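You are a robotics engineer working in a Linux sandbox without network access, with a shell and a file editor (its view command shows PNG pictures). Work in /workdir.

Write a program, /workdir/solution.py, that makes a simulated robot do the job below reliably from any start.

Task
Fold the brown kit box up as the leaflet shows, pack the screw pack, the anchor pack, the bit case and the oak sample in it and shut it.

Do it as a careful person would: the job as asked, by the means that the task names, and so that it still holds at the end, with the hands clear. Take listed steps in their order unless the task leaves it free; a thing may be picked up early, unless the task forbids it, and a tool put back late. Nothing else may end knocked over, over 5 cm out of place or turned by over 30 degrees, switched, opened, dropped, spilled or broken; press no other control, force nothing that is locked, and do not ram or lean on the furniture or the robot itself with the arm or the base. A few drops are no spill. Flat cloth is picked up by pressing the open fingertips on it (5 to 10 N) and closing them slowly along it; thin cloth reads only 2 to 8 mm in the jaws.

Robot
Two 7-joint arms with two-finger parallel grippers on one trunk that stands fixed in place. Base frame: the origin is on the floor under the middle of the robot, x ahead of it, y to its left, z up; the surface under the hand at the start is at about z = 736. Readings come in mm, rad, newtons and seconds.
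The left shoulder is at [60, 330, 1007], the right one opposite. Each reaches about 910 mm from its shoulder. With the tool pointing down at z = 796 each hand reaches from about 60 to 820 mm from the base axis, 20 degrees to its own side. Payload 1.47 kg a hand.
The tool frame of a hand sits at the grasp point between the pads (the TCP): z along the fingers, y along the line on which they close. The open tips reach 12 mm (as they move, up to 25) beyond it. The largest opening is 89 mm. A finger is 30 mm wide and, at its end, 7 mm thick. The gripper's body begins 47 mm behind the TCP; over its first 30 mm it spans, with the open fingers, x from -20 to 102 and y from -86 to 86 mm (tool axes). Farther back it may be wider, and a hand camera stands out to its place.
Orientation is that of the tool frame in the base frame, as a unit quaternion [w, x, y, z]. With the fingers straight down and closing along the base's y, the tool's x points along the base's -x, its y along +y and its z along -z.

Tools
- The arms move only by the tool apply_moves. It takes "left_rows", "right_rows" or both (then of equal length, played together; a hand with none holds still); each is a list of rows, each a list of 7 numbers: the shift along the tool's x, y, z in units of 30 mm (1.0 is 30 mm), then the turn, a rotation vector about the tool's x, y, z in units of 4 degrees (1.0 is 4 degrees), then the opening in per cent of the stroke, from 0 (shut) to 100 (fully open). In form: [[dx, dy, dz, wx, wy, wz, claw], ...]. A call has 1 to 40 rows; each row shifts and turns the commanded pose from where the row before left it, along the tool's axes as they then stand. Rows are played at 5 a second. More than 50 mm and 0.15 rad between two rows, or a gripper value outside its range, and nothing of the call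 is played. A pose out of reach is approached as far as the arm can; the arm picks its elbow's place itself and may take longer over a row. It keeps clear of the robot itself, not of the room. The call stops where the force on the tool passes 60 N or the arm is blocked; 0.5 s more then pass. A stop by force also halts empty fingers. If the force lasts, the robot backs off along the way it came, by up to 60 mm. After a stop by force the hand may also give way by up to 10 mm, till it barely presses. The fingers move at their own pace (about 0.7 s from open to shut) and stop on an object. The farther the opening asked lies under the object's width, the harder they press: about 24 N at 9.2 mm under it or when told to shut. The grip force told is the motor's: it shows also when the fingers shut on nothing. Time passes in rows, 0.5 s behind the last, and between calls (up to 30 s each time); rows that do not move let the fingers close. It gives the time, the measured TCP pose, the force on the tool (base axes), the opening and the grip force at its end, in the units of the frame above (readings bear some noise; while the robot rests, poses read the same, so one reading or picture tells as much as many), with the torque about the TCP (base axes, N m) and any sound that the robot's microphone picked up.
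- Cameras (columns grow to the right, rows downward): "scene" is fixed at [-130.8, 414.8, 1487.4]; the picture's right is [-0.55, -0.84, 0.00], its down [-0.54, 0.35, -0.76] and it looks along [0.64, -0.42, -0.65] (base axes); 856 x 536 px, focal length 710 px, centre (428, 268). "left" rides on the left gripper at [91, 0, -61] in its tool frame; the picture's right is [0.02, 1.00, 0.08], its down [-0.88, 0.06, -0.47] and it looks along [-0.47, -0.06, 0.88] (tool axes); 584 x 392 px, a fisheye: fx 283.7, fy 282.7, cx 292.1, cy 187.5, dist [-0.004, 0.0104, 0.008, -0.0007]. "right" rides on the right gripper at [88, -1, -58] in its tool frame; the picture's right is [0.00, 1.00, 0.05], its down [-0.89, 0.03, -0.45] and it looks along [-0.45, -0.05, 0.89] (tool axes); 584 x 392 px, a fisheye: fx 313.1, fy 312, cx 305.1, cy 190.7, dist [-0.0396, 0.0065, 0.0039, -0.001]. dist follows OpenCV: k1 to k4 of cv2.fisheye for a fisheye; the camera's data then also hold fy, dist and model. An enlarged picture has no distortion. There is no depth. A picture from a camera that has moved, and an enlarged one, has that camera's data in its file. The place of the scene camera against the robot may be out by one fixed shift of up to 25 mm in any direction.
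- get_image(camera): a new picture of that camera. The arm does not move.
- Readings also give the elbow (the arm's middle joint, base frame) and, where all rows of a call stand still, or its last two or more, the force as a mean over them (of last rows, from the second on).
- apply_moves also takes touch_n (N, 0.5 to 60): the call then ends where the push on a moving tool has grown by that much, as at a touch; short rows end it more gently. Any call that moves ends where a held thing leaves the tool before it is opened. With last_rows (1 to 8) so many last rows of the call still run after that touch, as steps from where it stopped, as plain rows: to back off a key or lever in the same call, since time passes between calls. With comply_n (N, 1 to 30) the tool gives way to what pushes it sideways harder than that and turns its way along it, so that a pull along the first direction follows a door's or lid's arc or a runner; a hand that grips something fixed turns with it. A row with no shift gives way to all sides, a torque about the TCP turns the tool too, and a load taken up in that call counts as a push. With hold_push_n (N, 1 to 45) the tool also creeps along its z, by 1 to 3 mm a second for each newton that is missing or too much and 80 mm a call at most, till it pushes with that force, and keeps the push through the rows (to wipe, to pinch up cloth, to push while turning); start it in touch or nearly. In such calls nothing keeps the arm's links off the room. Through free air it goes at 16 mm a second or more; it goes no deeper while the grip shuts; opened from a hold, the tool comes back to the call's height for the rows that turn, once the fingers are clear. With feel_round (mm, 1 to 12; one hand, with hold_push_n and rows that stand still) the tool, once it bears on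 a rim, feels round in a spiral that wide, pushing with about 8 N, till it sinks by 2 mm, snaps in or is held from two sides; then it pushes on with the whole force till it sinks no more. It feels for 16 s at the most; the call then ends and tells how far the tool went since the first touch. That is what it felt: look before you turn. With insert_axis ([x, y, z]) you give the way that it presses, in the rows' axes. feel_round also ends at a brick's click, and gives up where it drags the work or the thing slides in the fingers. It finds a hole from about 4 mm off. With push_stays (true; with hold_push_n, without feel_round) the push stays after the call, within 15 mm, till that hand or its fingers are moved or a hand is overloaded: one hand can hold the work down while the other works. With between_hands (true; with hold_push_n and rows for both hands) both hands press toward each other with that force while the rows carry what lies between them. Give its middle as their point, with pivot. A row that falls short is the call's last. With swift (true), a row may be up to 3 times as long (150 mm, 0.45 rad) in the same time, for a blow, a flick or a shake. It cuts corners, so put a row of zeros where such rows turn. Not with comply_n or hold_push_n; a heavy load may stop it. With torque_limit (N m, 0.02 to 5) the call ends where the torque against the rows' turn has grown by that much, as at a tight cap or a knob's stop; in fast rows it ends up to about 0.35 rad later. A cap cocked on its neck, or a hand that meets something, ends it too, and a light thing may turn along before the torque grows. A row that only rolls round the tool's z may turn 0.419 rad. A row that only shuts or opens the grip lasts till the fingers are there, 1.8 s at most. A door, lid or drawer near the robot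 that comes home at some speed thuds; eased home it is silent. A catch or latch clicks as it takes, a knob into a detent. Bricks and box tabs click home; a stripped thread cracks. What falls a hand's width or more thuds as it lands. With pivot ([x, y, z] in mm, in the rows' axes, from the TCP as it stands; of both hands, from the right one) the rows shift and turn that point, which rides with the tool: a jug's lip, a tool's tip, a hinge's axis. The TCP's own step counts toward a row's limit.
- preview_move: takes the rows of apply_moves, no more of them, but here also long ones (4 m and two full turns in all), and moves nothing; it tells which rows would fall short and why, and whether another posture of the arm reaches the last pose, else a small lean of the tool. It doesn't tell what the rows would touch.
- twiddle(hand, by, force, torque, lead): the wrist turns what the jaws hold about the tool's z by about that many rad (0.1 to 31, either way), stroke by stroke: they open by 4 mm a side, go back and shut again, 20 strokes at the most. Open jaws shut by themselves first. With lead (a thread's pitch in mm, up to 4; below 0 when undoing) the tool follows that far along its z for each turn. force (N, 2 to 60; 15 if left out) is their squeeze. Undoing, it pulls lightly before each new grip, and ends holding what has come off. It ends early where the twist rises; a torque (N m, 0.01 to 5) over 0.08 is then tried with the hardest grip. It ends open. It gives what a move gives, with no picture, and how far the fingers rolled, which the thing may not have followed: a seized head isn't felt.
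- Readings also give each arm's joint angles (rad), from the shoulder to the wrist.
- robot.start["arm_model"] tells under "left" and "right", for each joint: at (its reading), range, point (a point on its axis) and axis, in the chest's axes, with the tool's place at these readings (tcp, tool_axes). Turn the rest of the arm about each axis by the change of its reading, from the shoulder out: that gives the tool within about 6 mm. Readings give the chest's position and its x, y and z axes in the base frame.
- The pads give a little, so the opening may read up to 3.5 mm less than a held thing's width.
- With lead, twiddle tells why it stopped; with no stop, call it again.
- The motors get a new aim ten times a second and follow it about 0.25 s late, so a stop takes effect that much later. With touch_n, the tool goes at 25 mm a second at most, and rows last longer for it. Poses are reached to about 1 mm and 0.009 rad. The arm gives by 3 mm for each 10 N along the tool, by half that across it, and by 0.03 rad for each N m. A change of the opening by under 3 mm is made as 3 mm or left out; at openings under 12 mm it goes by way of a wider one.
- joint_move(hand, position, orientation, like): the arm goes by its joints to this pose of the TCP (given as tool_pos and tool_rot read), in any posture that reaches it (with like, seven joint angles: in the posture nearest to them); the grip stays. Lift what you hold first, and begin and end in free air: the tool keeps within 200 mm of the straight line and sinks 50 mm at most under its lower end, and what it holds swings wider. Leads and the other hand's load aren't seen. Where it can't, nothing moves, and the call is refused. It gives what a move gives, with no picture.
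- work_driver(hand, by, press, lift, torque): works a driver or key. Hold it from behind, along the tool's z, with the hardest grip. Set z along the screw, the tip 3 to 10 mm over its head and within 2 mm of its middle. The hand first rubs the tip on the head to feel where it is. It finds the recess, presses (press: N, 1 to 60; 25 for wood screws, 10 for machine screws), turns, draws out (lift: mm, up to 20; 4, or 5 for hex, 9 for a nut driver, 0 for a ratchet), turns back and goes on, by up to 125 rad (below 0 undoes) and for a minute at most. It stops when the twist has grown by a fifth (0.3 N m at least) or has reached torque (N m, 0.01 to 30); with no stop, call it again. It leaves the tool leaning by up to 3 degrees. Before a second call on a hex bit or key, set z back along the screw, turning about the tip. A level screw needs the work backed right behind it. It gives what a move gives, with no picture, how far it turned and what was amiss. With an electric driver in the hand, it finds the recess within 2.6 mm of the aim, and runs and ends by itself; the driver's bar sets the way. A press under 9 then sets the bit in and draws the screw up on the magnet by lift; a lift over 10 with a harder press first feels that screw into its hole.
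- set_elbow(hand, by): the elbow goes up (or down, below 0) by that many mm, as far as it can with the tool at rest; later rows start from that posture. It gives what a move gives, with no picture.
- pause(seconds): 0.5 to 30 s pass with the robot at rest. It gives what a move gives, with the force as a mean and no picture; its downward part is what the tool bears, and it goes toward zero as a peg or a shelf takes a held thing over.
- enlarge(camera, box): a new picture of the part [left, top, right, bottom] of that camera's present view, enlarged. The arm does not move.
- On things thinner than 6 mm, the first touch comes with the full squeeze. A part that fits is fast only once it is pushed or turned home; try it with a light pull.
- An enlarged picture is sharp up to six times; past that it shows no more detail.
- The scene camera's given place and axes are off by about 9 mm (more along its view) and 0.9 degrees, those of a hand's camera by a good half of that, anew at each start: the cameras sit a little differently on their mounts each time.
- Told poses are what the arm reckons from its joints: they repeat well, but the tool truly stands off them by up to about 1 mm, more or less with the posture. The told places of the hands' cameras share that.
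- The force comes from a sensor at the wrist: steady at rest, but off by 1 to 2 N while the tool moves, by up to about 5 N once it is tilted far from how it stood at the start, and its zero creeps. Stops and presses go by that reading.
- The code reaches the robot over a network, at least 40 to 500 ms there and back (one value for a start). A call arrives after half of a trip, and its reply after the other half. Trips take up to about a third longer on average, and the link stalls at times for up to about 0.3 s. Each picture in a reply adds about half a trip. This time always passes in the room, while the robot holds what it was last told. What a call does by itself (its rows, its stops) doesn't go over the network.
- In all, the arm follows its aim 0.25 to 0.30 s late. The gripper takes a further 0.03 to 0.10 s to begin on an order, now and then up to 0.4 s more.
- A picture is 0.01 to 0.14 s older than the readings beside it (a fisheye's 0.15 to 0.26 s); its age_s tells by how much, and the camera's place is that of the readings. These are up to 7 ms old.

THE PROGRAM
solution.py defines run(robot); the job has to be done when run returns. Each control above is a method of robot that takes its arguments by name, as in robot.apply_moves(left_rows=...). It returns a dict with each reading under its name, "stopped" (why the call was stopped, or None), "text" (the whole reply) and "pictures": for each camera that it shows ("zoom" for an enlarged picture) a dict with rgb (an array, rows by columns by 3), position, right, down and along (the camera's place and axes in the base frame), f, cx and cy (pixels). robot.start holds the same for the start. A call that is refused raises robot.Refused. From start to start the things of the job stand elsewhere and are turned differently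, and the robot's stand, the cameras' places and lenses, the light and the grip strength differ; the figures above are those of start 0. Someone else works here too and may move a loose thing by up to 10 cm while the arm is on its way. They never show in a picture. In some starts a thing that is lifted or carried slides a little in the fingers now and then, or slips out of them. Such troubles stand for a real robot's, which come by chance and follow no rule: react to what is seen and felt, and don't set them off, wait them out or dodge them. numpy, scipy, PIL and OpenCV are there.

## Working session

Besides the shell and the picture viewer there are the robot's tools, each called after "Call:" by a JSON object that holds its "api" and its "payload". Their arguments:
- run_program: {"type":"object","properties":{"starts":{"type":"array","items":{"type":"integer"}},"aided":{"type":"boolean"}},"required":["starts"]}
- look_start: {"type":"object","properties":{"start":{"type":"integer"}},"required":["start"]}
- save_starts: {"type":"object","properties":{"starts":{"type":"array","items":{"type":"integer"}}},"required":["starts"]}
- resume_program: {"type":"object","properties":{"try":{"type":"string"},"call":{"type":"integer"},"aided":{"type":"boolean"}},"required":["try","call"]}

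Start 0 reads:
time_s: 0.0
left_tool_pos: [463.8, 264.4, 1023.9]
left_tool_rot: [0.001, 0.0, 1.0, -0.001]
left_force: [0.0, 0.0, 0.0]
left_torque: [0.0, 0.0, 0.0]
left_gripper_width: 88.8
left_gripper_force: 0.1
left_joint angles: [1.599, -0.724, -1.093, 2.08, -0.632, 1.468, -2.436]
left_elbow: [112.0, 504.9, 1242.1]
right_tool_pos: [462.0, -653.9, 1000.7]
right_tool_rot: [0.0, 0.0, 1.0, 0.0]
right_force: [0.0, 0.0, 0.0]
right_torque: [0.0, 0.0, 0.0]
right_gripper_width: 88.8
right_gripper_force: 0.1
right_joint angles: [-0.438, 0.14, -0.257, 1.78, 0.037, 1.227, 2.438]
right_elbow: [137.0, -381.0, 1289.8]
chest position: [-0.1, -0.1, 1007.1]
chest axes: [[1.0, -0.0005, 0.0], [0.0005, 1.0, 0.0], [0.0, 0.0, 1.0]]
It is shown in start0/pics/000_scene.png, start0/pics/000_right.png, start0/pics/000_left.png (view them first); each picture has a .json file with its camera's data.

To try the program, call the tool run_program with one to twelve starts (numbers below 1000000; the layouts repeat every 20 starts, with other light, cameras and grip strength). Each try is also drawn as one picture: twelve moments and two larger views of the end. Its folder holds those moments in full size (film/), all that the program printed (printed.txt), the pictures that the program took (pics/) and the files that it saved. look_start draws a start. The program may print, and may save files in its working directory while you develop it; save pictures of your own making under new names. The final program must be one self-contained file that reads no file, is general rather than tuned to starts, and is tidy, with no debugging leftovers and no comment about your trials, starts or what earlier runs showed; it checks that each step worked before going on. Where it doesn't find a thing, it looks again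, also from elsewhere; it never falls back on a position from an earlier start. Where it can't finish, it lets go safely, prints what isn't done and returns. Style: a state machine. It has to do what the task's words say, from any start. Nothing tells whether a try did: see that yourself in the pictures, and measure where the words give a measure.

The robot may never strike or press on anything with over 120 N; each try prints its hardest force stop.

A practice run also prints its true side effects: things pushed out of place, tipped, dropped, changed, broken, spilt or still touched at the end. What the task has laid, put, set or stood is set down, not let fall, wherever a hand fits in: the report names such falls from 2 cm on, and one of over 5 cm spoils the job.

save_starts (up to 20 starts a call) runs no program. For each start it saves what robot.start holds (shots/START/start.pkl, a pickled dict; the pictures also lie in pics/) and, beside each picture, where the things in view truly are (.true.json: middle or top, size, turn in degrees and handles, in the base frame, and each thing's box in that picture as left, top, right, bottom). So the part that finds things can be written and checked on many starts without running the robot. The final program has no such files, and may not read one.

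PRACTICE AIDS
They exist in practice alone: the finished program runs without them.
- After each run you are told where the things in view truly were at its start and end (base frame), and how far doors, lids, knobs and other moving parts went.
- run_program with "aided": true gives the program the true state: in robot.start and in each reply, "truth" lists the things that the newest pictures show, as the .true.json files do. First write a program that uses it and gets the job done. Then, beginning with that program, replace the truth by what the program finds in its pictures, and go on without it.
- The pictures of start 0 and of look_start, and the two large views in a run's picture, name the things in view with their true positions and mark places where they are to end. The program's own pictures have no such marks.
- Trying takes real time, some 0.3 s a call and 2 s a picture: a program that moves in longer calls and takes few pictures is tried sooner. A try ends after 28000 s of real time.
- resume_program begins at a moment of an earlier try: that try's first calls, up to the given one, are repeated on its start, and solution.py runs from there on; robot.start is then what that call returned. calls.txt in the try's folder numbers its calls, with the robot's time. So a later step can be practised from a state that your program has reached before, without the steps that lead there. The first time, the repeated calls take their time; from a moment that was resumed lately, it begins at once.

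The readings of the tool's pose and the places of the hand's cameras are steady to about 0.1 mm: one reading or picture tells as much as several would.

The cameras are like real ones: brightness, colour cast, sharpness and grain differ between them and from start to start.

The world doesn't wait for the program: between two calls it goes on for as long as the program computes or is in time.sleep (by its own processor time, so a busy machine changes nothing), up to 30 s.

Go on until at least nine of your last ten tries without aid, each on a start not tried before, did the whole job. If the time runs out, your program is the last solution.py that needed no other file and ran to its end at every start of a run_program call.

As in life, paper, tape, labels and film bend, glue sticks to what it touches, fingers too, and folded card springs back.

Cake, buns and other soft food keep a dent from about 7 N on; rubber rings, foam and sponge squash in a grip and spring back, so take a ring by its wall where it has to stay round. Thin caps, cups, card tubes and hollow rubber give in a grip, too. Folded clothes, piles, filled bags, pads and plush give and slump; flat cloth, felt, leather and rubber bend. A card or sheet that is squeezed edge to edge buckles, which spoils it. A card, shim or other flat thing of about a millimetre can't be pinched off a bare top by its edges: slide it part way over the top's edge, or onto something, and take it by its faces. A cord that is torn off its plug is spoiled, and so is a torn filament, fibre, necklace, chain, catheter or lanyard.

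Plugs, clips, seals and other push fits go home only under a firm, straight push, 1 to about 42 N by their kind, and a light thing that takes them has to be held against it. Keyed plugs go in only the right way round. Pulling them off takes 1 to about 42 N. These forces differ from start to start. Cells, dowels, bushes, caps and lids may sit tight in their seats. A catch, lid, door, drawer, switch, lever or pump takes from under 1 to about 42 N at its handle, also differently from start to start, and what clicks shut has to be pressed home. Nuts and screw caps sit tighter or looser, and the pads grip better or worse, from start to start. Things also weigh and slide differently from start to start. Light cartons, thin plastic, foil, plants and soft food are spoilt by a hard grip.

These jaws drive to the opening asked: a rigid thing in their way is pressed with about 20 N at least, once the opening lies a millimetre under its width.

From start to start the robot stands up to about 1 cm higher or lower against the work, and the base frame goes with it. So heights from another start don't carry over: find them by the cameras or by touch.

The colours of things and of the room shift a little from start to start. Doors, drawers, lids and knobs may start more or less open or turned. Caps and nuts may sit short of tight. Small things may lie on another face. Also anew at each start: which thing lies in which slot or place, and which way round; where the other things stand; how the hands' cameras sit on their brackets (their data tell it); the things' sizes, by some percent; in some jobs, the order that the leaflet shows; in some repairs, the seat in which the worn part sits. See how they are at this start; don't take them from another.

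```bash
cd /workdir && ls -laR . | head -50 && cat start0/pics/*.json
```

```text
.:
total 16
drwxr-xr-x  4 agent agent 4096 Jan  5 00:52 .
drwxr-xr-x 22 root  root  4096 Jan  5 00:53 ..
drwxr-xr-x  2 agent agent 4096 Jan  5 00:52 pics
drwxr-xr-x  3 agent agent 4096 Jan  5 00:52 start0

./pics:
total 8
drwxr-xr-x 2 agent agent 4096 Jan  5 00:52 .
drwxr-xr-x 4 agent agent 4096 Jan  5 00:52 ..

./start0:
total 12
drwxr-xr-x 3 agent agent 4096 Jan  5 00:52 .
drwxr-xr-x 4 agent agent 4096 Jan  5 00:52 ..
drwxr-xr-x 2 agent agent 4096 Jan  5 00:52 pics

./start0/pics:
total 1316
drwxr-xr-x 2 agent agent   4096 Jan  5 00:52 .
drwxr-xr-x 3 agent agent   4096 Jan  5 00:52 ..
-rw-r--r-- 1 agent agent    273 Jan  1  1970 000_left.json
-rw-r--r-- 1 agent agent 342524 Jan  1  1970 000_left.png
-rw-r--r-- 1 agent agent    275 Jan  1  1970 000_right.json
-rw-r--r-- 1 agent agent 280639 Jan  1  1970 000_right.png
-rw-r--r-- 1 agent agent    196 Jan  1  1970 000_scene.json
-rw-r--r-- 1 agent agent 699507 Jan  1  1970 000_scene.png
{"position": [372.1, 263.9, 1084.8], "right": [-0.0217, 0.9966, -0.0799], "down": [0.8809, 0.0569, 0.4699], "along": [0.4728, -0.0603, -0.8791], "f": 283.7, "cx": 292.1, "cy": 187.5, "fy": 282.7, "dist": [-0.004, 0.0104, 0.008, -0.0007], "model": "fisheye", "age_s": 0.242}{"position": [375.1, -655.3, 1058.2], "right": [-0.0018, 0.9987, -0.0501], "down": [0.8938, 0.0241, 0.4477], "along": [0.4484, -0.0439, -0.8928], "f": 313.1, "cx": 305.1, "cy": 190.7, "fy": 312.0, "dist": [-0.0396, 0.0065, 0.0039, -0.001], "model": "fisheye", "age_s": 0.261}{"position": [-130.8, 414.8, 1487.4], "right": [-0.5486, -0.8361, 0.0], "down": [-0.541, 0.355, -0.7624], "along": [0.6374, -0.4182, -0.6471], "f": 710.0, "cx": 428.0, "cy": 268.0, "age_s": 0.038}
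```

View /workdir/start0/pics/000_scene.png

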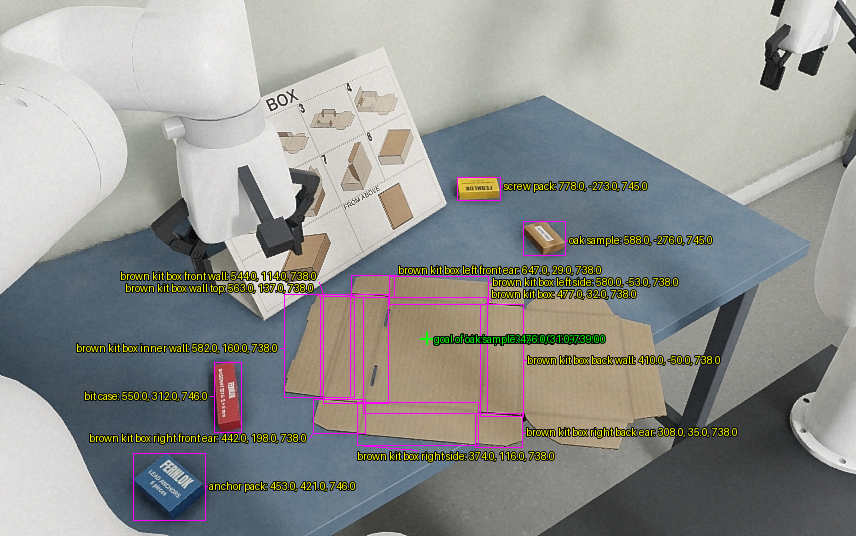

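View /workdir/start0/pics/000_right.png

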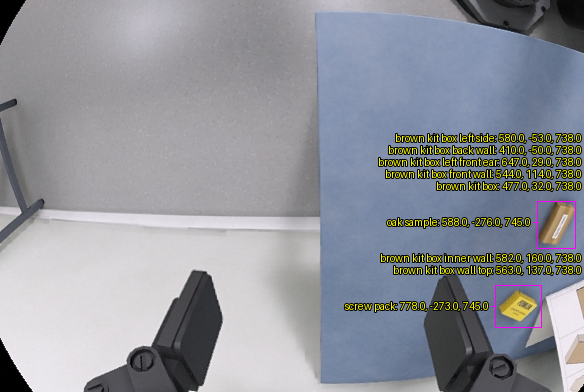

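View /workdir/start0/pics/000_left.png

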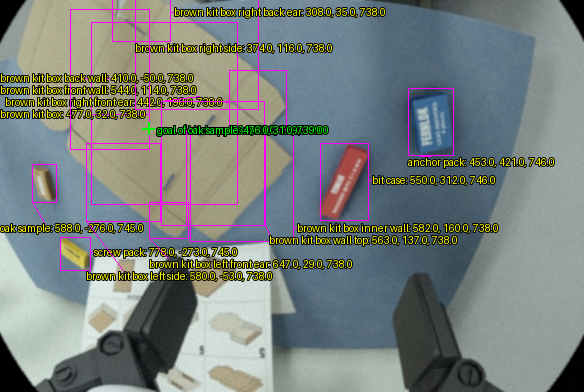

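Call:
{"api": "save_starts", "payload": {"starts": [0,1,2,3,4,5,6,7,8,9,10,11,12,13,14,15,16,17,18,19]}}

```text
shots/0: start.pkl, pics/000_scene.true.json, pics/000_right.true.json, pics/000_left.true.json
shots/1: start.pkl, pics/000_scene.true.json, pics/000_right.true.json, pics/000_left.true.json
shots/2: start.pkl, pics/000_scene.true.json, pics/000_right.true.json, pics/000_left.true.json
shots/3: start.pkl, pics/000_scene.true.json, pics/000_right.true.json, pics/000_left.true.json
shots/4: start.pkl, pics/000_scene.true.json, pics/000_right.true.json, pics/000_left.true.json
shots/5: start.pkl, pics/000_scene.true.json, pics/000_right.true.json, pics/000_left.true.json
shots/6: start.pkl, pics/000_scene.true.json, pics/000_right.true.json, pics/000_left.true.json
shots/7: start.pkl, pics/000_scene.true.json, pics/000_right.true.json, pics/000_left.true.json
shots/8: start.pkl, pics/000_scene.true.json, pics/000_right.true.json, pics/000_left.true.json
shots/9: start.pkl, pics/000_scene.true.json, pics/000_right.true.json, pics/000_left.true.json
shots/10: start.pkl, pics/000_scene.true.json, pics/000_right.true.json, pics/000_left.true.json
shots/11: start.pkl, pics/000_scene.true.json, pics/000_right.true.json, pics/000_left.true.json
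shots/12: start.pkl, pics/000_scene.true.json, pics/000_right.true.json, pics/000_left.true.json
shots/13: start.pkl, pics/000_scene.true.json, pics/000_right.true.json, pics/000_left.true.json
shots/14: start.pkl, pics/000_scene.true.json, pics/000_right.true.json, pics/000_left.true.json
shots/15: start.pkl, pics/000_scene.true.json, pics/000_right.true.json, pics/000_left.true.json
shots/16: start.pkl, pics/000_scene.true.json, pics/000_right.true.json, pics/000_left.true.json
shots/17: start.pkl, pics/000_scene.true.json, pics/000_right.true.json, pics/000_left.true.json
shots/18: start.pkl, pics/000_scene.true.json, pics/000_right.true.json, pics/000_left.true.json
shots/19: start.pkl, pics/000_scene.true.json, pics/000_right.true.json, pics/000_left.true.json
```

```bash
cd /workdir && nproc && free -g && python3 -c "import sys, numpy, scipy, cv2, PIL; print(sys.version, numpy.__version__, scipy.__version__, cv2.__version__, PIL.__version__)"; pip list 2>/dev/null | head -50
```

```text
2
               total        used        free      shared  buff/cache   available
Mem:               3           0           3           0           0           3
Swap:              0           0           0
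3.13.15 (main, Aug  5 2026, 12:25:43) [GCC 15.3.0] 2.3.5 1.16.1 4.12.0 12.3.0
```

```bash
cd /workdir && ls -R shots/0 && python3 -m json.tool shots/0/pics/000_scene.true.json | tr -d ' \n' | sed 's/},{/},\n{/g'; echo; python3 -c "
import pickle
d=pickle.load(open('shots/0/start.pkl','rb'))
for k,v in d.items():
    if k=='pictures':
        for c,p in v.items(): print(c,{a:(b if a!='rgb' else b.shape) for a,b in p.items()})
    else: print(k,v)
"
```

```text
shots/0:
pics
start.pkl

shots/0/pics:
000_left.json
000_left.png
000_left.true.json
000_right.json
000_right.png
000_right.true.json
000_scene.json
000_scene.png
000_scene.true.json
{"time_s":0.0,"things":[{"name":"brownkitbox","centre":[477.0,32.0,738.0],"size":[212.0,158.0,3.0],"yaw":141.0,"tilt":0,"foot_top_z":[736.0,739.0],"box":[363,297,487,413]},
{"name":"screwpack","centre":[778.0,-273.0,745.0],"size":[76.0,49.0,18.0],"yaw":60.0,"tilt":0,"foot_top_z":[736.0,754.0],"box":[457,177,500,200]},
{"name":"brownkitboxinside","top":[476.0,31.0,739.0],"size":[186.0,121.0],"yaw":141.0},
{"name":"anchorpack","centre":[453.0,421.0,746.0],"size":[71.0,47.0,19.0],"yaw":-161.0,"tilt":0,"foot_top_z":[736.0,756.0],"box":[133,453,205,520]},
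{"name":"bitcase","centre":[550.0,312.0,746.0],"size":[107.0,27.0,18.0],"yaw":163.0,"tilt":0,"foot_top_z":[736.0,755.0],"box":[214,362,241,432]},
{"name":"oaksample","centre":[588.0,-276.0,745.0],"size":[70.0,44.0,18.0],"yaw":-9.0,"tilt":0,"foot_top_z":[736.0,754.0],"box":[523,221,565,255]},
{"name":"brownkitboxrightfrontear","centre":[442.0,198.0,738.0],"handles":[[460.0,213.0,738.0]],"moves":"turns","axis":[0.77,-0.63,0.0],"pivot":[422.0,175.0,738.0],"now":-0.0,"shut_open":[90.0,0.0],"box":[313,399,365,433]},
{"name":"brownkitboxinnerwall","centre":[582.0,160.0,738.0],"handles":[[594.0,174.0,738.0]],"moves":"turns","axis":[0.77,-0.63,0.0],"pivot":[566.0,139.0,738.0],"now":-0.0,"shut_open":[90.0,0.0],"box":[284,294,350,397]},
{"name":"brownkitboxwalltop","centre":[563.0,137.0,738.0],"moves":"turns","axis":[0.77,-0.63,0.0],"pivot":[561.0,134.0,738.0],"now":-0.0,"shut_open":[90.0,0.0],"box":[320,296,354,397]},
{"name":"brownkitboxfrontwall","centre":[544.0,114.0,738.0],"moves":"turns","axis":[0.77,-0.63,0.0],"pivot":[527.0,93.0,738.0],"now":-0.0,"shut_open":[90.0,0.0],"box":[323,294,388,403]},
{"name":"brownkitboxrightside","centre":[374.0,116.0,738.0],"moves":"turns","axis":[0.63,0.77,0.0],"pivot":[395.0,99.0,738.0],"now":0.0,"shut_open":[90.0,0.0],"box":[357,402,478,445]},
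{"name":"brownkitboxrightbackear","centre":[308.0,35.0,738.0],"handles":[[297.0,15.0,738.0]],"moves":"turns","axis":[-0.77,0.63,0.0],"pivot":[326.0,59.0,738.0],"now":0.0,"shut_open":[90.0,0.0],"box":[475,413,522,447]},
{"name":"brownkitboxleftfrontear","centre":[647.0,29.0,738.0],"handles":[[653.0,55.0,738.0]],"moves":"turns","axis":[0.77,-0.63,0.0],"pivot":[629.0,5.0,738.0],"now":-0.0,"shut_open":[90.0,0.0],"box":[351,275,394,297]},
{"name":"brownkitboxbackwall","centre":[410.0,-50.0,738.0],"moves":"turns","axis":[-0.77,0.63,0.0],"pivot":[427.0,-29.0,738.0],"now":-0.0,"shut_open":[90.0,0.0],"box":[480,304,523,416]},
{"name":"brownkitboxleftside","centre":[580.0,-53.0,738.0],"moves":"turns","axis":[-0.63,-0.77,0.0],"pivot":[559.0,-36.0,738.0],"now":0.0,"shut_open":[90.0,0.0],"box":[389,276,488,304]}]}
stopped None
text time_s: 0.0
left_tool_pos: [463.8, 264.4, 1023.9]
left_tool_rot: [0.001, 0.0, 1.0, -0.001]
left_force: [0.0, 0.0, 0.0]
left_torque: [0.0, 0.0, 0.0]
left_gripper_width: 88.8
left_gripper_force: 0.1
left_joint angles: [1.599, -0.724, -1.093, 2.08, -0.632, 1.468, -2.436]
left_elbow: [112.0, 504.9, 1242.1]
right_tool_pos: [462.0, -653.9, 1000.7]
right_tool_rot: [0.0, 0.0, 1.0, 0.0]
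right_force: [0.0, 0.0, 0.0]
right_torque: [0.0, 0.0, 0.0]
right_gripper_width: 88.8
right_gripper_force: 0.1
right_joint angles: [-0.438, 0.14, -0.257, 1.78, 0.037, 1.227, 2.438]
right_elbow: [137.0, -381.0, 1289.8]
chest position: [-0.1, -0.1, 1007.1]
chest axes: [[1.0, -0.0005, 0.0], [0.0005, 1.0, 0.0], [0.0, 0.0, 1.0]]
time_s 0.0
left_tool_pos [463.8, 264.4, 1023.9]
left_tool_rot [0.001, 0.0, 1.0, -0.001]
left_force [0.0, 0.0, 0.0]
left_torque [0.0, 0.0, 0.0]
left_gripper_width 88.8
left_gripper_force 0.1
left_joint angles [1.599, -0.724, -1.093, 2.08, -0.632, 1.468, -2.436]
left_elbow [112.0, 504.9, 1242.1]
right_tool_pos [462.0, -653.9, 1000.7]
right_tool_rot [0.0, 0.0, 1.0, 0.0]
right_force [0.0, 0.0, 0.0]
right_torque [0.0, 0.0, 0.0]
right_gripper_width 88.8
right_gripper_force 0.1
right_joint angles [-0.438, 0.14, -0.257, 1.78, 0.037, 1.227, 2.438]
right_elbow [137.0, -381.0, 1289.8]
chest position [-0.1, -0.1, 1007.1]
chest axes [[1.0, -0.0005, 0.0], [0.0005, 1.0, 0.0], [0.0, 0.0, 1.0]]
scene {'position': array([-130.8,  414.8, 1487.4]), 'right': array([-0.5486, -0.8361,  0.    ]), 'down': array([-0.541 ,  0.355 , -0.7624]), 'along': array([ 0.6374, -0.4182, -0.6471]), 'f': 710.0, 'cx': 428.0, 'cy': 268.0, 'age_s': 0.038, 'rgb': (536, 856, 3)}
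right {'position': array([ 375.1, -655.3, 1058.2]), 'right': array([-0.0018,  0.9987, -0.0501]), 'down': array([0.8938, 0.0241, 0.4477]), 'along': array([ 0.4484, -0.0439, -0.8928]), 'f': 313.1, 'cx': 305.1, 'cy': 190.7, 'fy': 312.0, 'dist': array([-0.0396,  0.0065,  0.0039, -0.001 ]), 'model': 'fisheye', 'age_s': 0.261, 'rgb': (392, 584, 3)}
left {'position': array([ 372.1,  263.9, 1084.8]), 'right': array([-0.0217,  0.9966, -0.0799]), 'down': array([0.8809, 0.0569, 0.4699]), 'along': array([ 0.4728, -0.0603, -0.8791]), 'f': 283.7, 'cx': 292.1, 'cy': 187.5, 'fy': 282.7, 'dist': array([-0.004 ,  0.0104,  0.008 , -0.0007]), 'model': 'fisheye', 'age_s': 0.242, 'rgb': (392, 584, 3)}
arm_model {'left': {'at': [1.5989, -0.72449, -1.09275, 2.08043, -0.63251, 1.46835, -2.43578], 'range': [[-3.05433, 3.05433], [-2.02458, 2.05949], [-3.05433, 3.05433], [-0.05236, 3.15905], [-3.05433, 3.05433], [-1.65806, 3.10669], [-3.05433, 3.05433]], 'point': [[60.0, 330.0, 0.0], [60.0, 330.0, 0.0], [65.5, 524.1, 219.4], [111.5, 504.7, 235.4], [405.3, 314.4, 263.6], [405.3, 314.4, 263.6], [463.4, 264.9, 166.8]], 'axis': [[0.0, 0.0, -1.0], [0.9996, -0.0281, 0.0], [-0.0186, -0.6625, -0.7489], [0.4785, 0.6517, -0.5884], [-0.7572, 0.6456, 0.0993], [0.6488, 0.761, -0.0003], [-0.0021, 0.0022, 1.0]], 'slides': [False, False, False, False, False, False, False], 'tcp': [463.7, 264.6, 17.0], 'tool_axes': [[-1.0, 0.0001, -0.0021], [0.0002, 1.0, -0.0022], [0.0021, -0.0022, -1.0]]}, 'right': {'at': [-0.43738, 0.1398, -0.25674, 1.77971, 0.03718, 1.22662, 2.43753], 'range': [[-3.05433, 3.05433], [-2.02458, 2.05949], [-3.05433, 3.05433], [-0.05236, 3.15905], [-3.05433, 3.05433], [-1.65806, 3.10669], [-3.05433, 3.05433]], 'point': [[60.0, -330.0, 0.0], [60.0, -330.0, 0.0], [97.0, -347.3, 290.1], [136.9, -380.7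, 283.1], [404.4, -604.2, 240.5], [404.4, -604.2, 240.5], [462.3, -653.4, 143.5]], 'axis': [[0.0, 0.0, 1.0], [0.4236, 0.9058, 0.0], [0.1263, -0.0591, 0.9902], [0.6374, 0.7697, -0.0354], [0.7174, -0.6096, -0.3372], [0.6475, 0.7621, -0.0004], [-0.0001, -0.0004, -1.0]], 'slides': [False, False, False, False, False, False, False], 'tcp': [462.3, -653.5, -6.3], 'tool_axes': [[-1.0, 0.0002, 0.0001], [0.0002, 1.0, -0.0004], [-0.0001, -0.0004, -1.0]]}}
```

```bash
cd /workdir && mkdir -p dev && python3 -c "
from PIL import Image
for g in range(0,20,4):
    M=Image.new('RGB',(856*2,536*2))
    for i in range(4):
        M.paste(Image.open(f'shots/{g+i}/pics/000_scene.png'),((i%2)*856,(i//2)*536))
    M.save(f'dev/m{g}.png')
"
```

```text
(no output)
```

View /workdir/dev/m0.png

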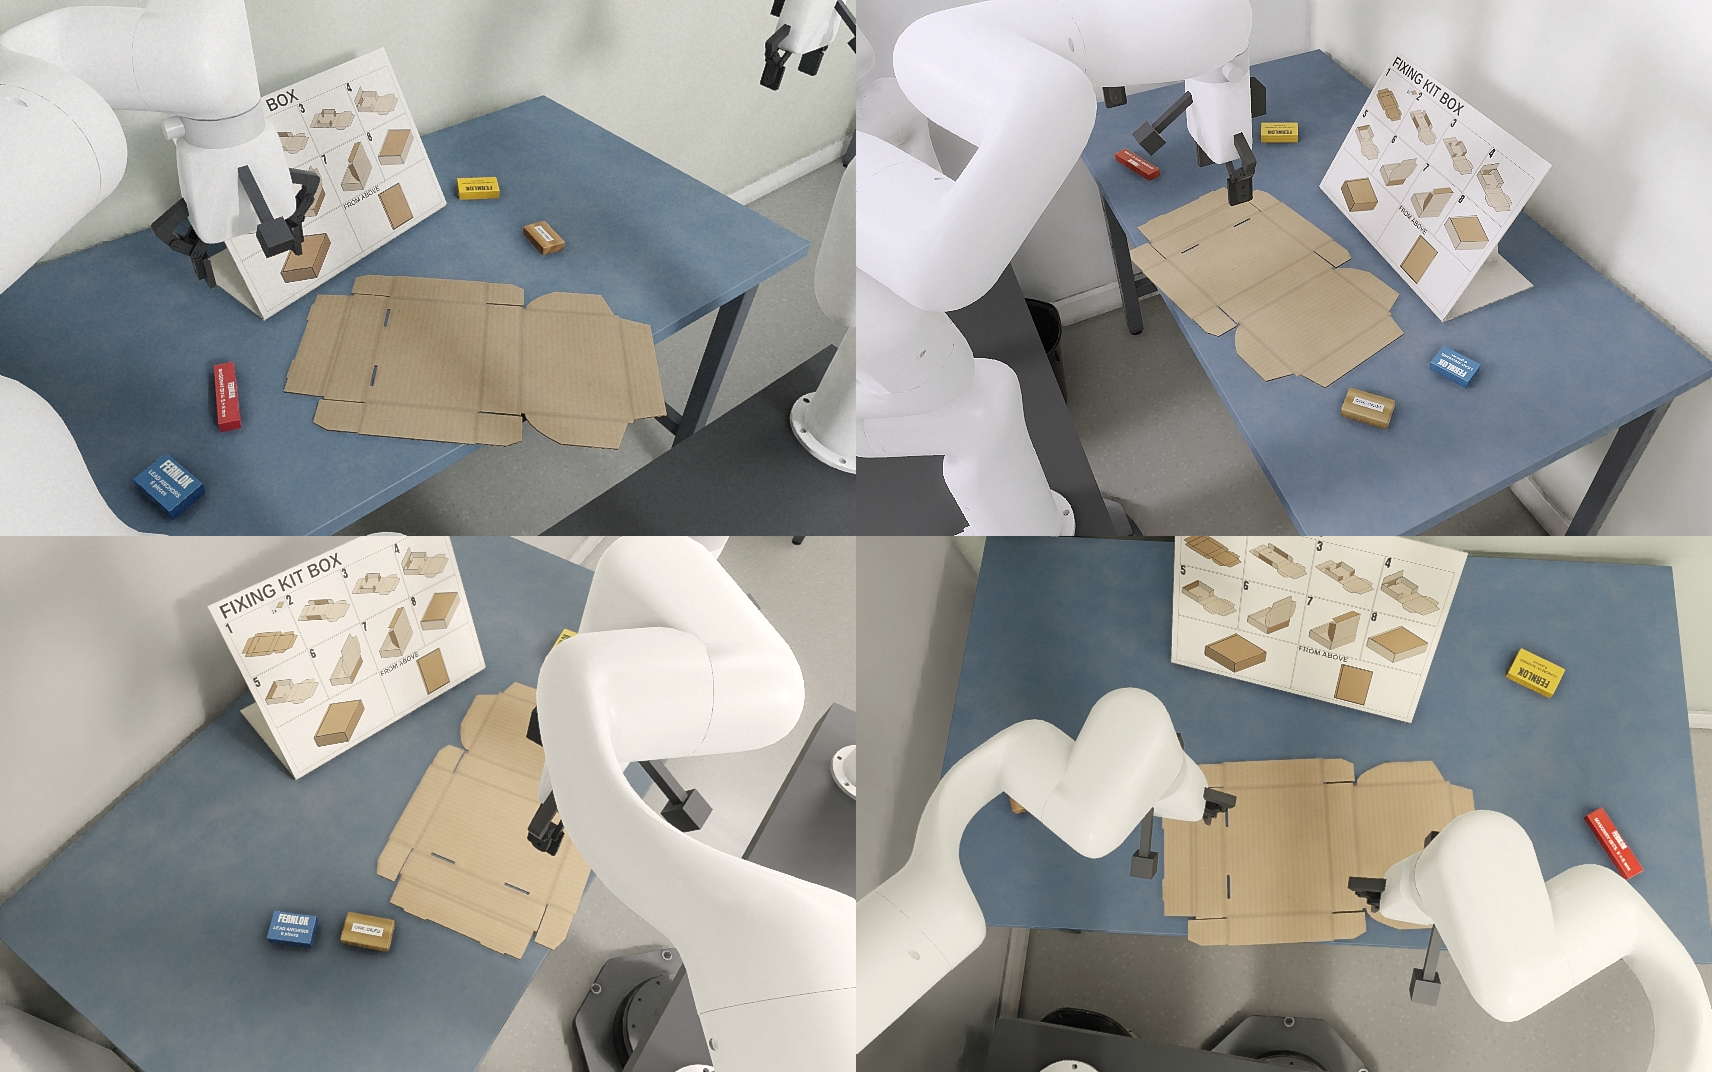

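View /workdir/dev/m4.png

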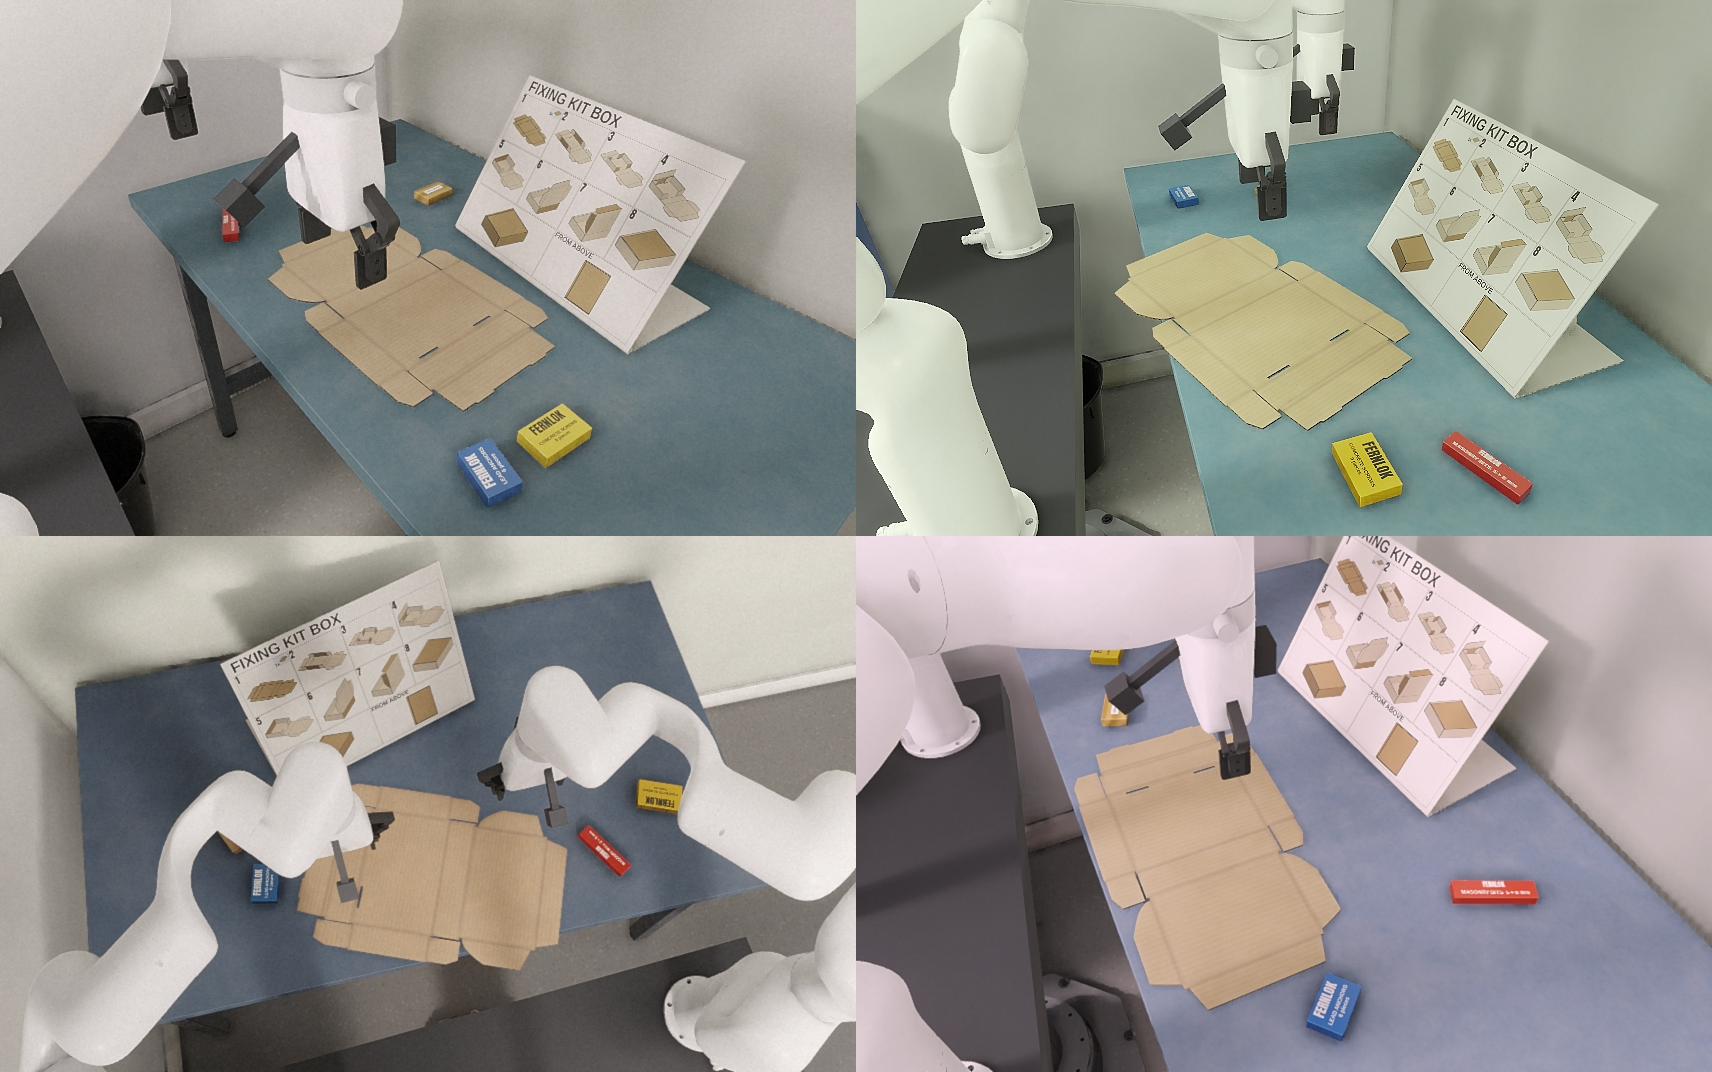

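View /workdir/dev/m8.png

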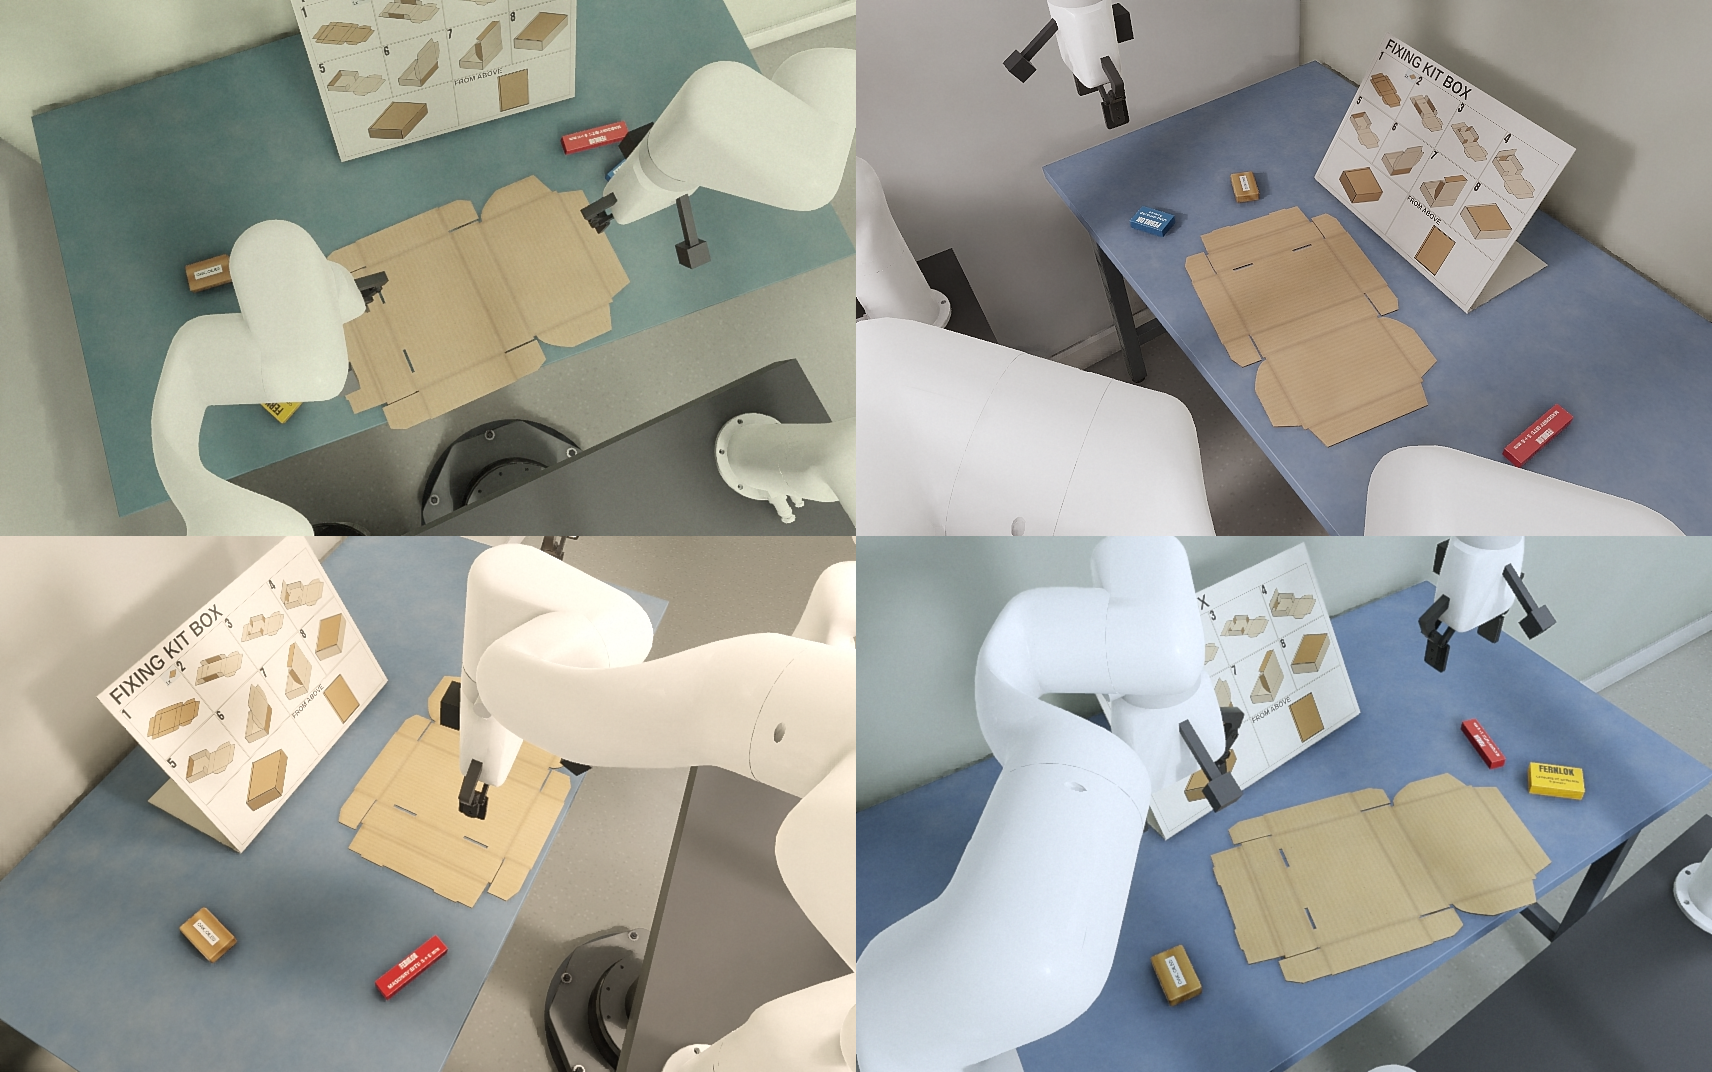

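```bash
cd /workdir && python3 -c "
import json,pickle
for s in range(20):
    T={}
    for c in ['scene','left','right']:
        for t in json.load(open(f'shots/{s}/pics/000_{c}.true.json'))['things']: T[t['name']]=t
    d=pickle.load(open(f'shots/{s}/start.pkl','rb'))
    b=T['brown kit box']
    print(s,b['centre'],b['size'],b['yaw'],T['brown kit box inside']['size'],'L',d['left_tool_pos'],'R',d['right_tool_pos'],d['pictures']['scene']['position'])
    print('    ',' | '.join(f\"{n[:3]} {[int(x) for x in T[n]['centre']]} {[int(x) for x in T[n]['size']]} {int(T[n]['yaw'])}\" for n in ['screw pack','anchor pack','bit case','oak sample'] if n in T), [n for n in T if 'kit box' not in n and n not in ['screw pack','anchor pack','bit case','oak sample']])
"
```

```text
0 [477.0, 32.0, 738.0] [212.0, 158.0, 3.0] 141.0 [186.0, 121.0] L [463.8, 264.4, 1023.9] R [462.0, -653.9, 1000.7] [-130.8  414.8 1487.4]
     scr [778, -273, 745] [76, 49, 18] 60 | anc [453, 421, 746] [71, 47, 19] -161 | bit [550, 312, 746] [107, 27, 18] 163 | oak [588, -276, 745] [70, 44, 18] -9 []
1 [535.0, 29.0, 737.0] [214.0, 157.0, 3.0] -168.0 [187.0, 120.0] L [369.7, 129.3, 1073.6] R [433.7, -162.2, 1065.6] [ 127.  -912.8 1627.2]
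     scr [786, 353, 745] [80, 52, 19] 152 | anc [709, -367, 744] [64, 43, 17] 114 | bit [467, 385, 744] [114, 28, 16] 109 | oak [549, -371, 744] [70, 44, 18] -49 []
2 [498.0, 156.0, 748.0] [218.0, 165.0, 3.0] -167.0 [191.0, 128.0] L [379.6, 264.8, 1087.7] R [448.1, -115.2, 1004.6] [ 309.5  617.2 1603.4]
     scr [618, -263, 756] [81, 52, 19] -82 | anc [641, 471, 756] [63, 42, 19] -150 | bit [451, -201, 754] [107, 27, 16] 8 | oak [553, 408, 755] [70, 44, 18] -153 []
3 [485.0, 91.0, 748.0] [208.0, 168.0, 3.0] -168.0 [181.0, 131.0] L [466.6, 220.8, 997.3] R [381.3, -89.0, 1068.5] [ 257.1   41.5 1867.8]
     scr [857, -294, 755] [82, 53, 17] 70 | anc [483, 365, 756] [70, 46, 19] -35 | bit [580, -437, 754] [116, 29, 16] -143 | oak [514, 511, 755] [70, 44, 18] 24 []
4 [631.0, -71.0, 748.0] [197.0, 149.0, 3.0] 3.0 [171.0, 112.0] L [374.2, 116.6, 1070.5] R [413.5, -207.9, 1023.9] [ 145.4 -630.8 1356.4]
     scr [603, -355, 756] [77, 50, 19] -3 | anc [503, -345, 756] [69, 46, 19] 78 | bit [512, 363, 755] [110, 27, 17] 66 | oak [887, 219, 755] [70, 44, 18] 4 []
5 [469.0, -77.0, 743.0] [218.0, 162.0, 3.0] 25.0 [191.0, 125.0] L [620.8, 189.3, 975.0] R [429.3, -171.9, 1035.8] [ 277.5 -824.7 1364.8]
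     scr [498, -368, 751] [83, 53, 19] -87 | anc [392, 409, 750] [70, 46, 17] -83 | bit [636, -404, 749] [107, 27, 16] -64 | oak [581, 394, 750] [70, 44, 18] -132 []
6 [442.0, 105.0, 751.0] [222.0, 146.0, 3.0] 156.0 [196.0, 109.0] L [418.6, 197.4, 1029.3] R [450.4, -107.6, 1016.0] [  33.2  161.7 2072.9]
     scr [453, -406, 758] [82, 52, 17] 65 | anc [479, 351, 759] [70, 47, 19] -14 | bit [378, -266, 759] [107, 27, 18] 27 | oak [591, 391, 759] [70, 44, 18] -157 []
7 [412.0, 17.0, 749.0] [202.0, 158.0, 3.0] -174.0 [175.0, 121.0] L [420.2, 194.4, 1009.2] R [441.3, -139.1, 1036.6] [ 303.3 -654.4 1537.5]
     scr [368, 461, 756] [82, 53, 17] 68 | anc [508, -349, 757] [68, 45, 19] 48 | bit [779, -264, 756] [115, 29, 17] -19 | oak [351, 278, 757] [70, 44, 18] 75 []
8 [464.0, 28.0, 741.0] [214.0, 153.0, 3.0] 180.0 [188.0, 116.0] L [473.2, 169.1, 973.8] R [445.5, -236.5, 988.6] [ 309.7   86.1 1763.4]
     scr [437, 307, 749] [75, 48, 17] 26 | anc [544, -363, 750] [62, 41, 19] -73 | bit [624, -342, 749] [112, 28, 17] 81 | oak [663, 338, 749] [70, 44, 18] -96 []
9 [612.0, 43.0, 751.0] [204.0, 150.0, 3.0] 171.0 [177.0, 113.0] L [413.0, 207.9, 1091.6] R [348.3, -607.9, 1035.7] [ 151.6 -616.1 1633.8]
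     scr [568, -360, 759] [76, 49, 18] -109 | anc [488, 306, 758] [68, 45, 17] 123 | bit [734, -392, 758] [115, 29, 17] -176 | oak [679, 296, 759] [70, 44, 18] -111 []
10 [510.0, 31.0, 741.0] [222.0, 144.0, 3.0] 175.0 [195.0, 107.0] L [433.8, 161.4, 998.2] R [468.0, -213.0, 1050.7] [ 339.9  583.  1598.7]
     scr [511, -420, 749] [72, 46, 18] -160 | anc [487, -346, 748] [63, 42, 17] 99 | bit [463, 323, 748] [106, 26, 17] -118 | oak [744, 393, 749] [70, 44, 18] 161 []
11 [419.0, 63.0, 747.0] [200.0, 150.0, 3.0] 161.0 [173.0, 113.0] L [452.4, 283.7, 1037.4] R [441.9, -136.5, 1044.7] [ -47.5  516.4 1615.8]
     scr [346, -322, 755] [81, 52, 19] -138 | anc [547, 476, 755] [63, 42, 18] -121 | bit [476, -296, 755] [104, 26, 18] -20 | oak [426, 338, 755] [70, 44, 18] -11 []
12 [437.0, 38.0, 743.0] [222.0, 141.0, 3.0] -154.0 [195.0, 104.0] L [430.8, 167.4, 1019.4] R [444.9, -127.6, 1018.0] [ 338.3 -663.2 1468.2]
     scr [438, -348, 751] [76, 49, 17] -27 | anc [322, 370, 751] [66, 44, 19] -51 | bit [649, -270, 750] [120, 30, 17] 107 | oak [413, 350, 751] [70, 44, 18] -86 []
13 [493.0, 67.0, 735.0] [195.0, 169.0, 3.0] -174.0 [168.0, 132.0] L [396.1, 288.7, 1064.9] R [455.0, -83.5, 1042.1] [ 207.4 -620.  1468.9]
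     scr [482, 463, 743] [75, 48, 17] -119 | anc [396, -290, 743] [69, 46, 18] -78 | bit [557, -358, 742] [115, 29, 16] 82 | oak [589, 476, 743] [70, 44, 18] 94 []
14 [507.0, 134.0, 740.0] [212.0, 154.0, 3.0] -153.0 [186.0, 117.0] L [379.5, 264.0, 1075.0] R [451.2, -99.7, 1031.6] [ 205.7  584.3 2114.3]
     scr [526, -232, 748] [79, 51, 18] -161 | anc [606, 598, 748] [61, 41, 19] 33 | bit [612, -270, 748] [106, 26, 18] 109 | oak [389, 486, 748] [70, 44, 18] -158 []
15 [496.0, 125.0, 736.0] [209.0, 157.0, 3.0] -169.0 [182.0, 120.0] L [471.4, 404.1, 1029.2] R [458.3, -62.6, 986.6] [ 140.3 -623.7 1374.2]
     scr [577, 429, 744] [75, 48, 18] -114 | anc [559, 606, 744] [61, 41, 18] 2 | bit [357, -214, 744] [114, 28, 18] 88 | oak [529, -340, 744] [70, 44, 18] -179 []
16 [414.0, 149.0, 751.0] [221.0, 152.0, 3.0] 174.0 [194.0, 115.0] L [493.2, 420.8, 1047.4] R [509.8, -91.4, 986.1] [ 256.1 -734.1 1228.6]
     scr [674, -204, 758] [76, 48, 17] 66 | anc [637, 389, 759] [61, 41, 18] 37 | bit [465, -331, 758] [117, 29, 17] -6 | oak [522, 517, 759] [70, 44, 18] 113 ['leaflet']
17 [430.0, 271.0, 734.0] [218.0, 148.0, 3.0] -171.0 [191.0, 111.0] L [415.7, 371.0, 1062.7] R [462.5, 2.6, 1014.9] [ 175.6    2.1 1776.7]
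     scr [633, -189, 741] [78, 50, 18] 149 | anc [365, 520, 742] [68, 45, 19] -167 | bit [411, -159, 740] [112, 28, 16] 18 | oak [646, 513, 741] [70, 44, 18] -22 []
18 [536.0, 81.0, 750.0] [213.0, 152.0, 3.0] 162.0 [186.0, 115.0] L [329.2, 626.6, 1062.0] R [381.1, -92.3, 1075.3] [ 374.3 -646.  1484.6]
     scr [611, 435, 758] [76, 49, 19] 98 | anc [577, -334, 758] [70, 46, 18] 127 | bit [733, -324, 758] [105, 26, 18] 10 | oak [753, 338, 758] [70, 44, 18] -70 []
19 [410.0, 166.0, 740.0] [205.0, 165.0, 3.0] 169.0 [178.0, 128.0] L [421.3, 328.7, 1013.9] R [457.2, -65.3, 1030.2] [  58.8  208.6 1768.1]
     scr [589, 433, 748] [77, 49, 18] -69 | anc [465, -294, 748] [64, 42, 18] -85 | bit [363, -195, 747] [121, 30, 16] 153 | oak [589, 560, 748] [70, 44, 18] 90 []
```

```bash
cd /workdir && cat > solution.py <<'E'
def run(robot):
    r=robot.enlarge(camera='scene',box=[500,90,810,400])
    print(r['text'])
    r=robot.enlarge(camera='scene',box=[540,110,690,260])
    r=robot.enlarge(camera='scene',box=[610,160,770,320])
    r=robot.enlarge(camera='scene',box=[250,220,570,440])
    print({k:(v if k!='rgb' else v.shape) for k,v in r['pictures']['zoom'].items()})
    print(r.keys())
    print(r.get('truth'))
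    print([m for m in dir(robot) if not m.startswith('_')])
E
```

```text
(no output)
```

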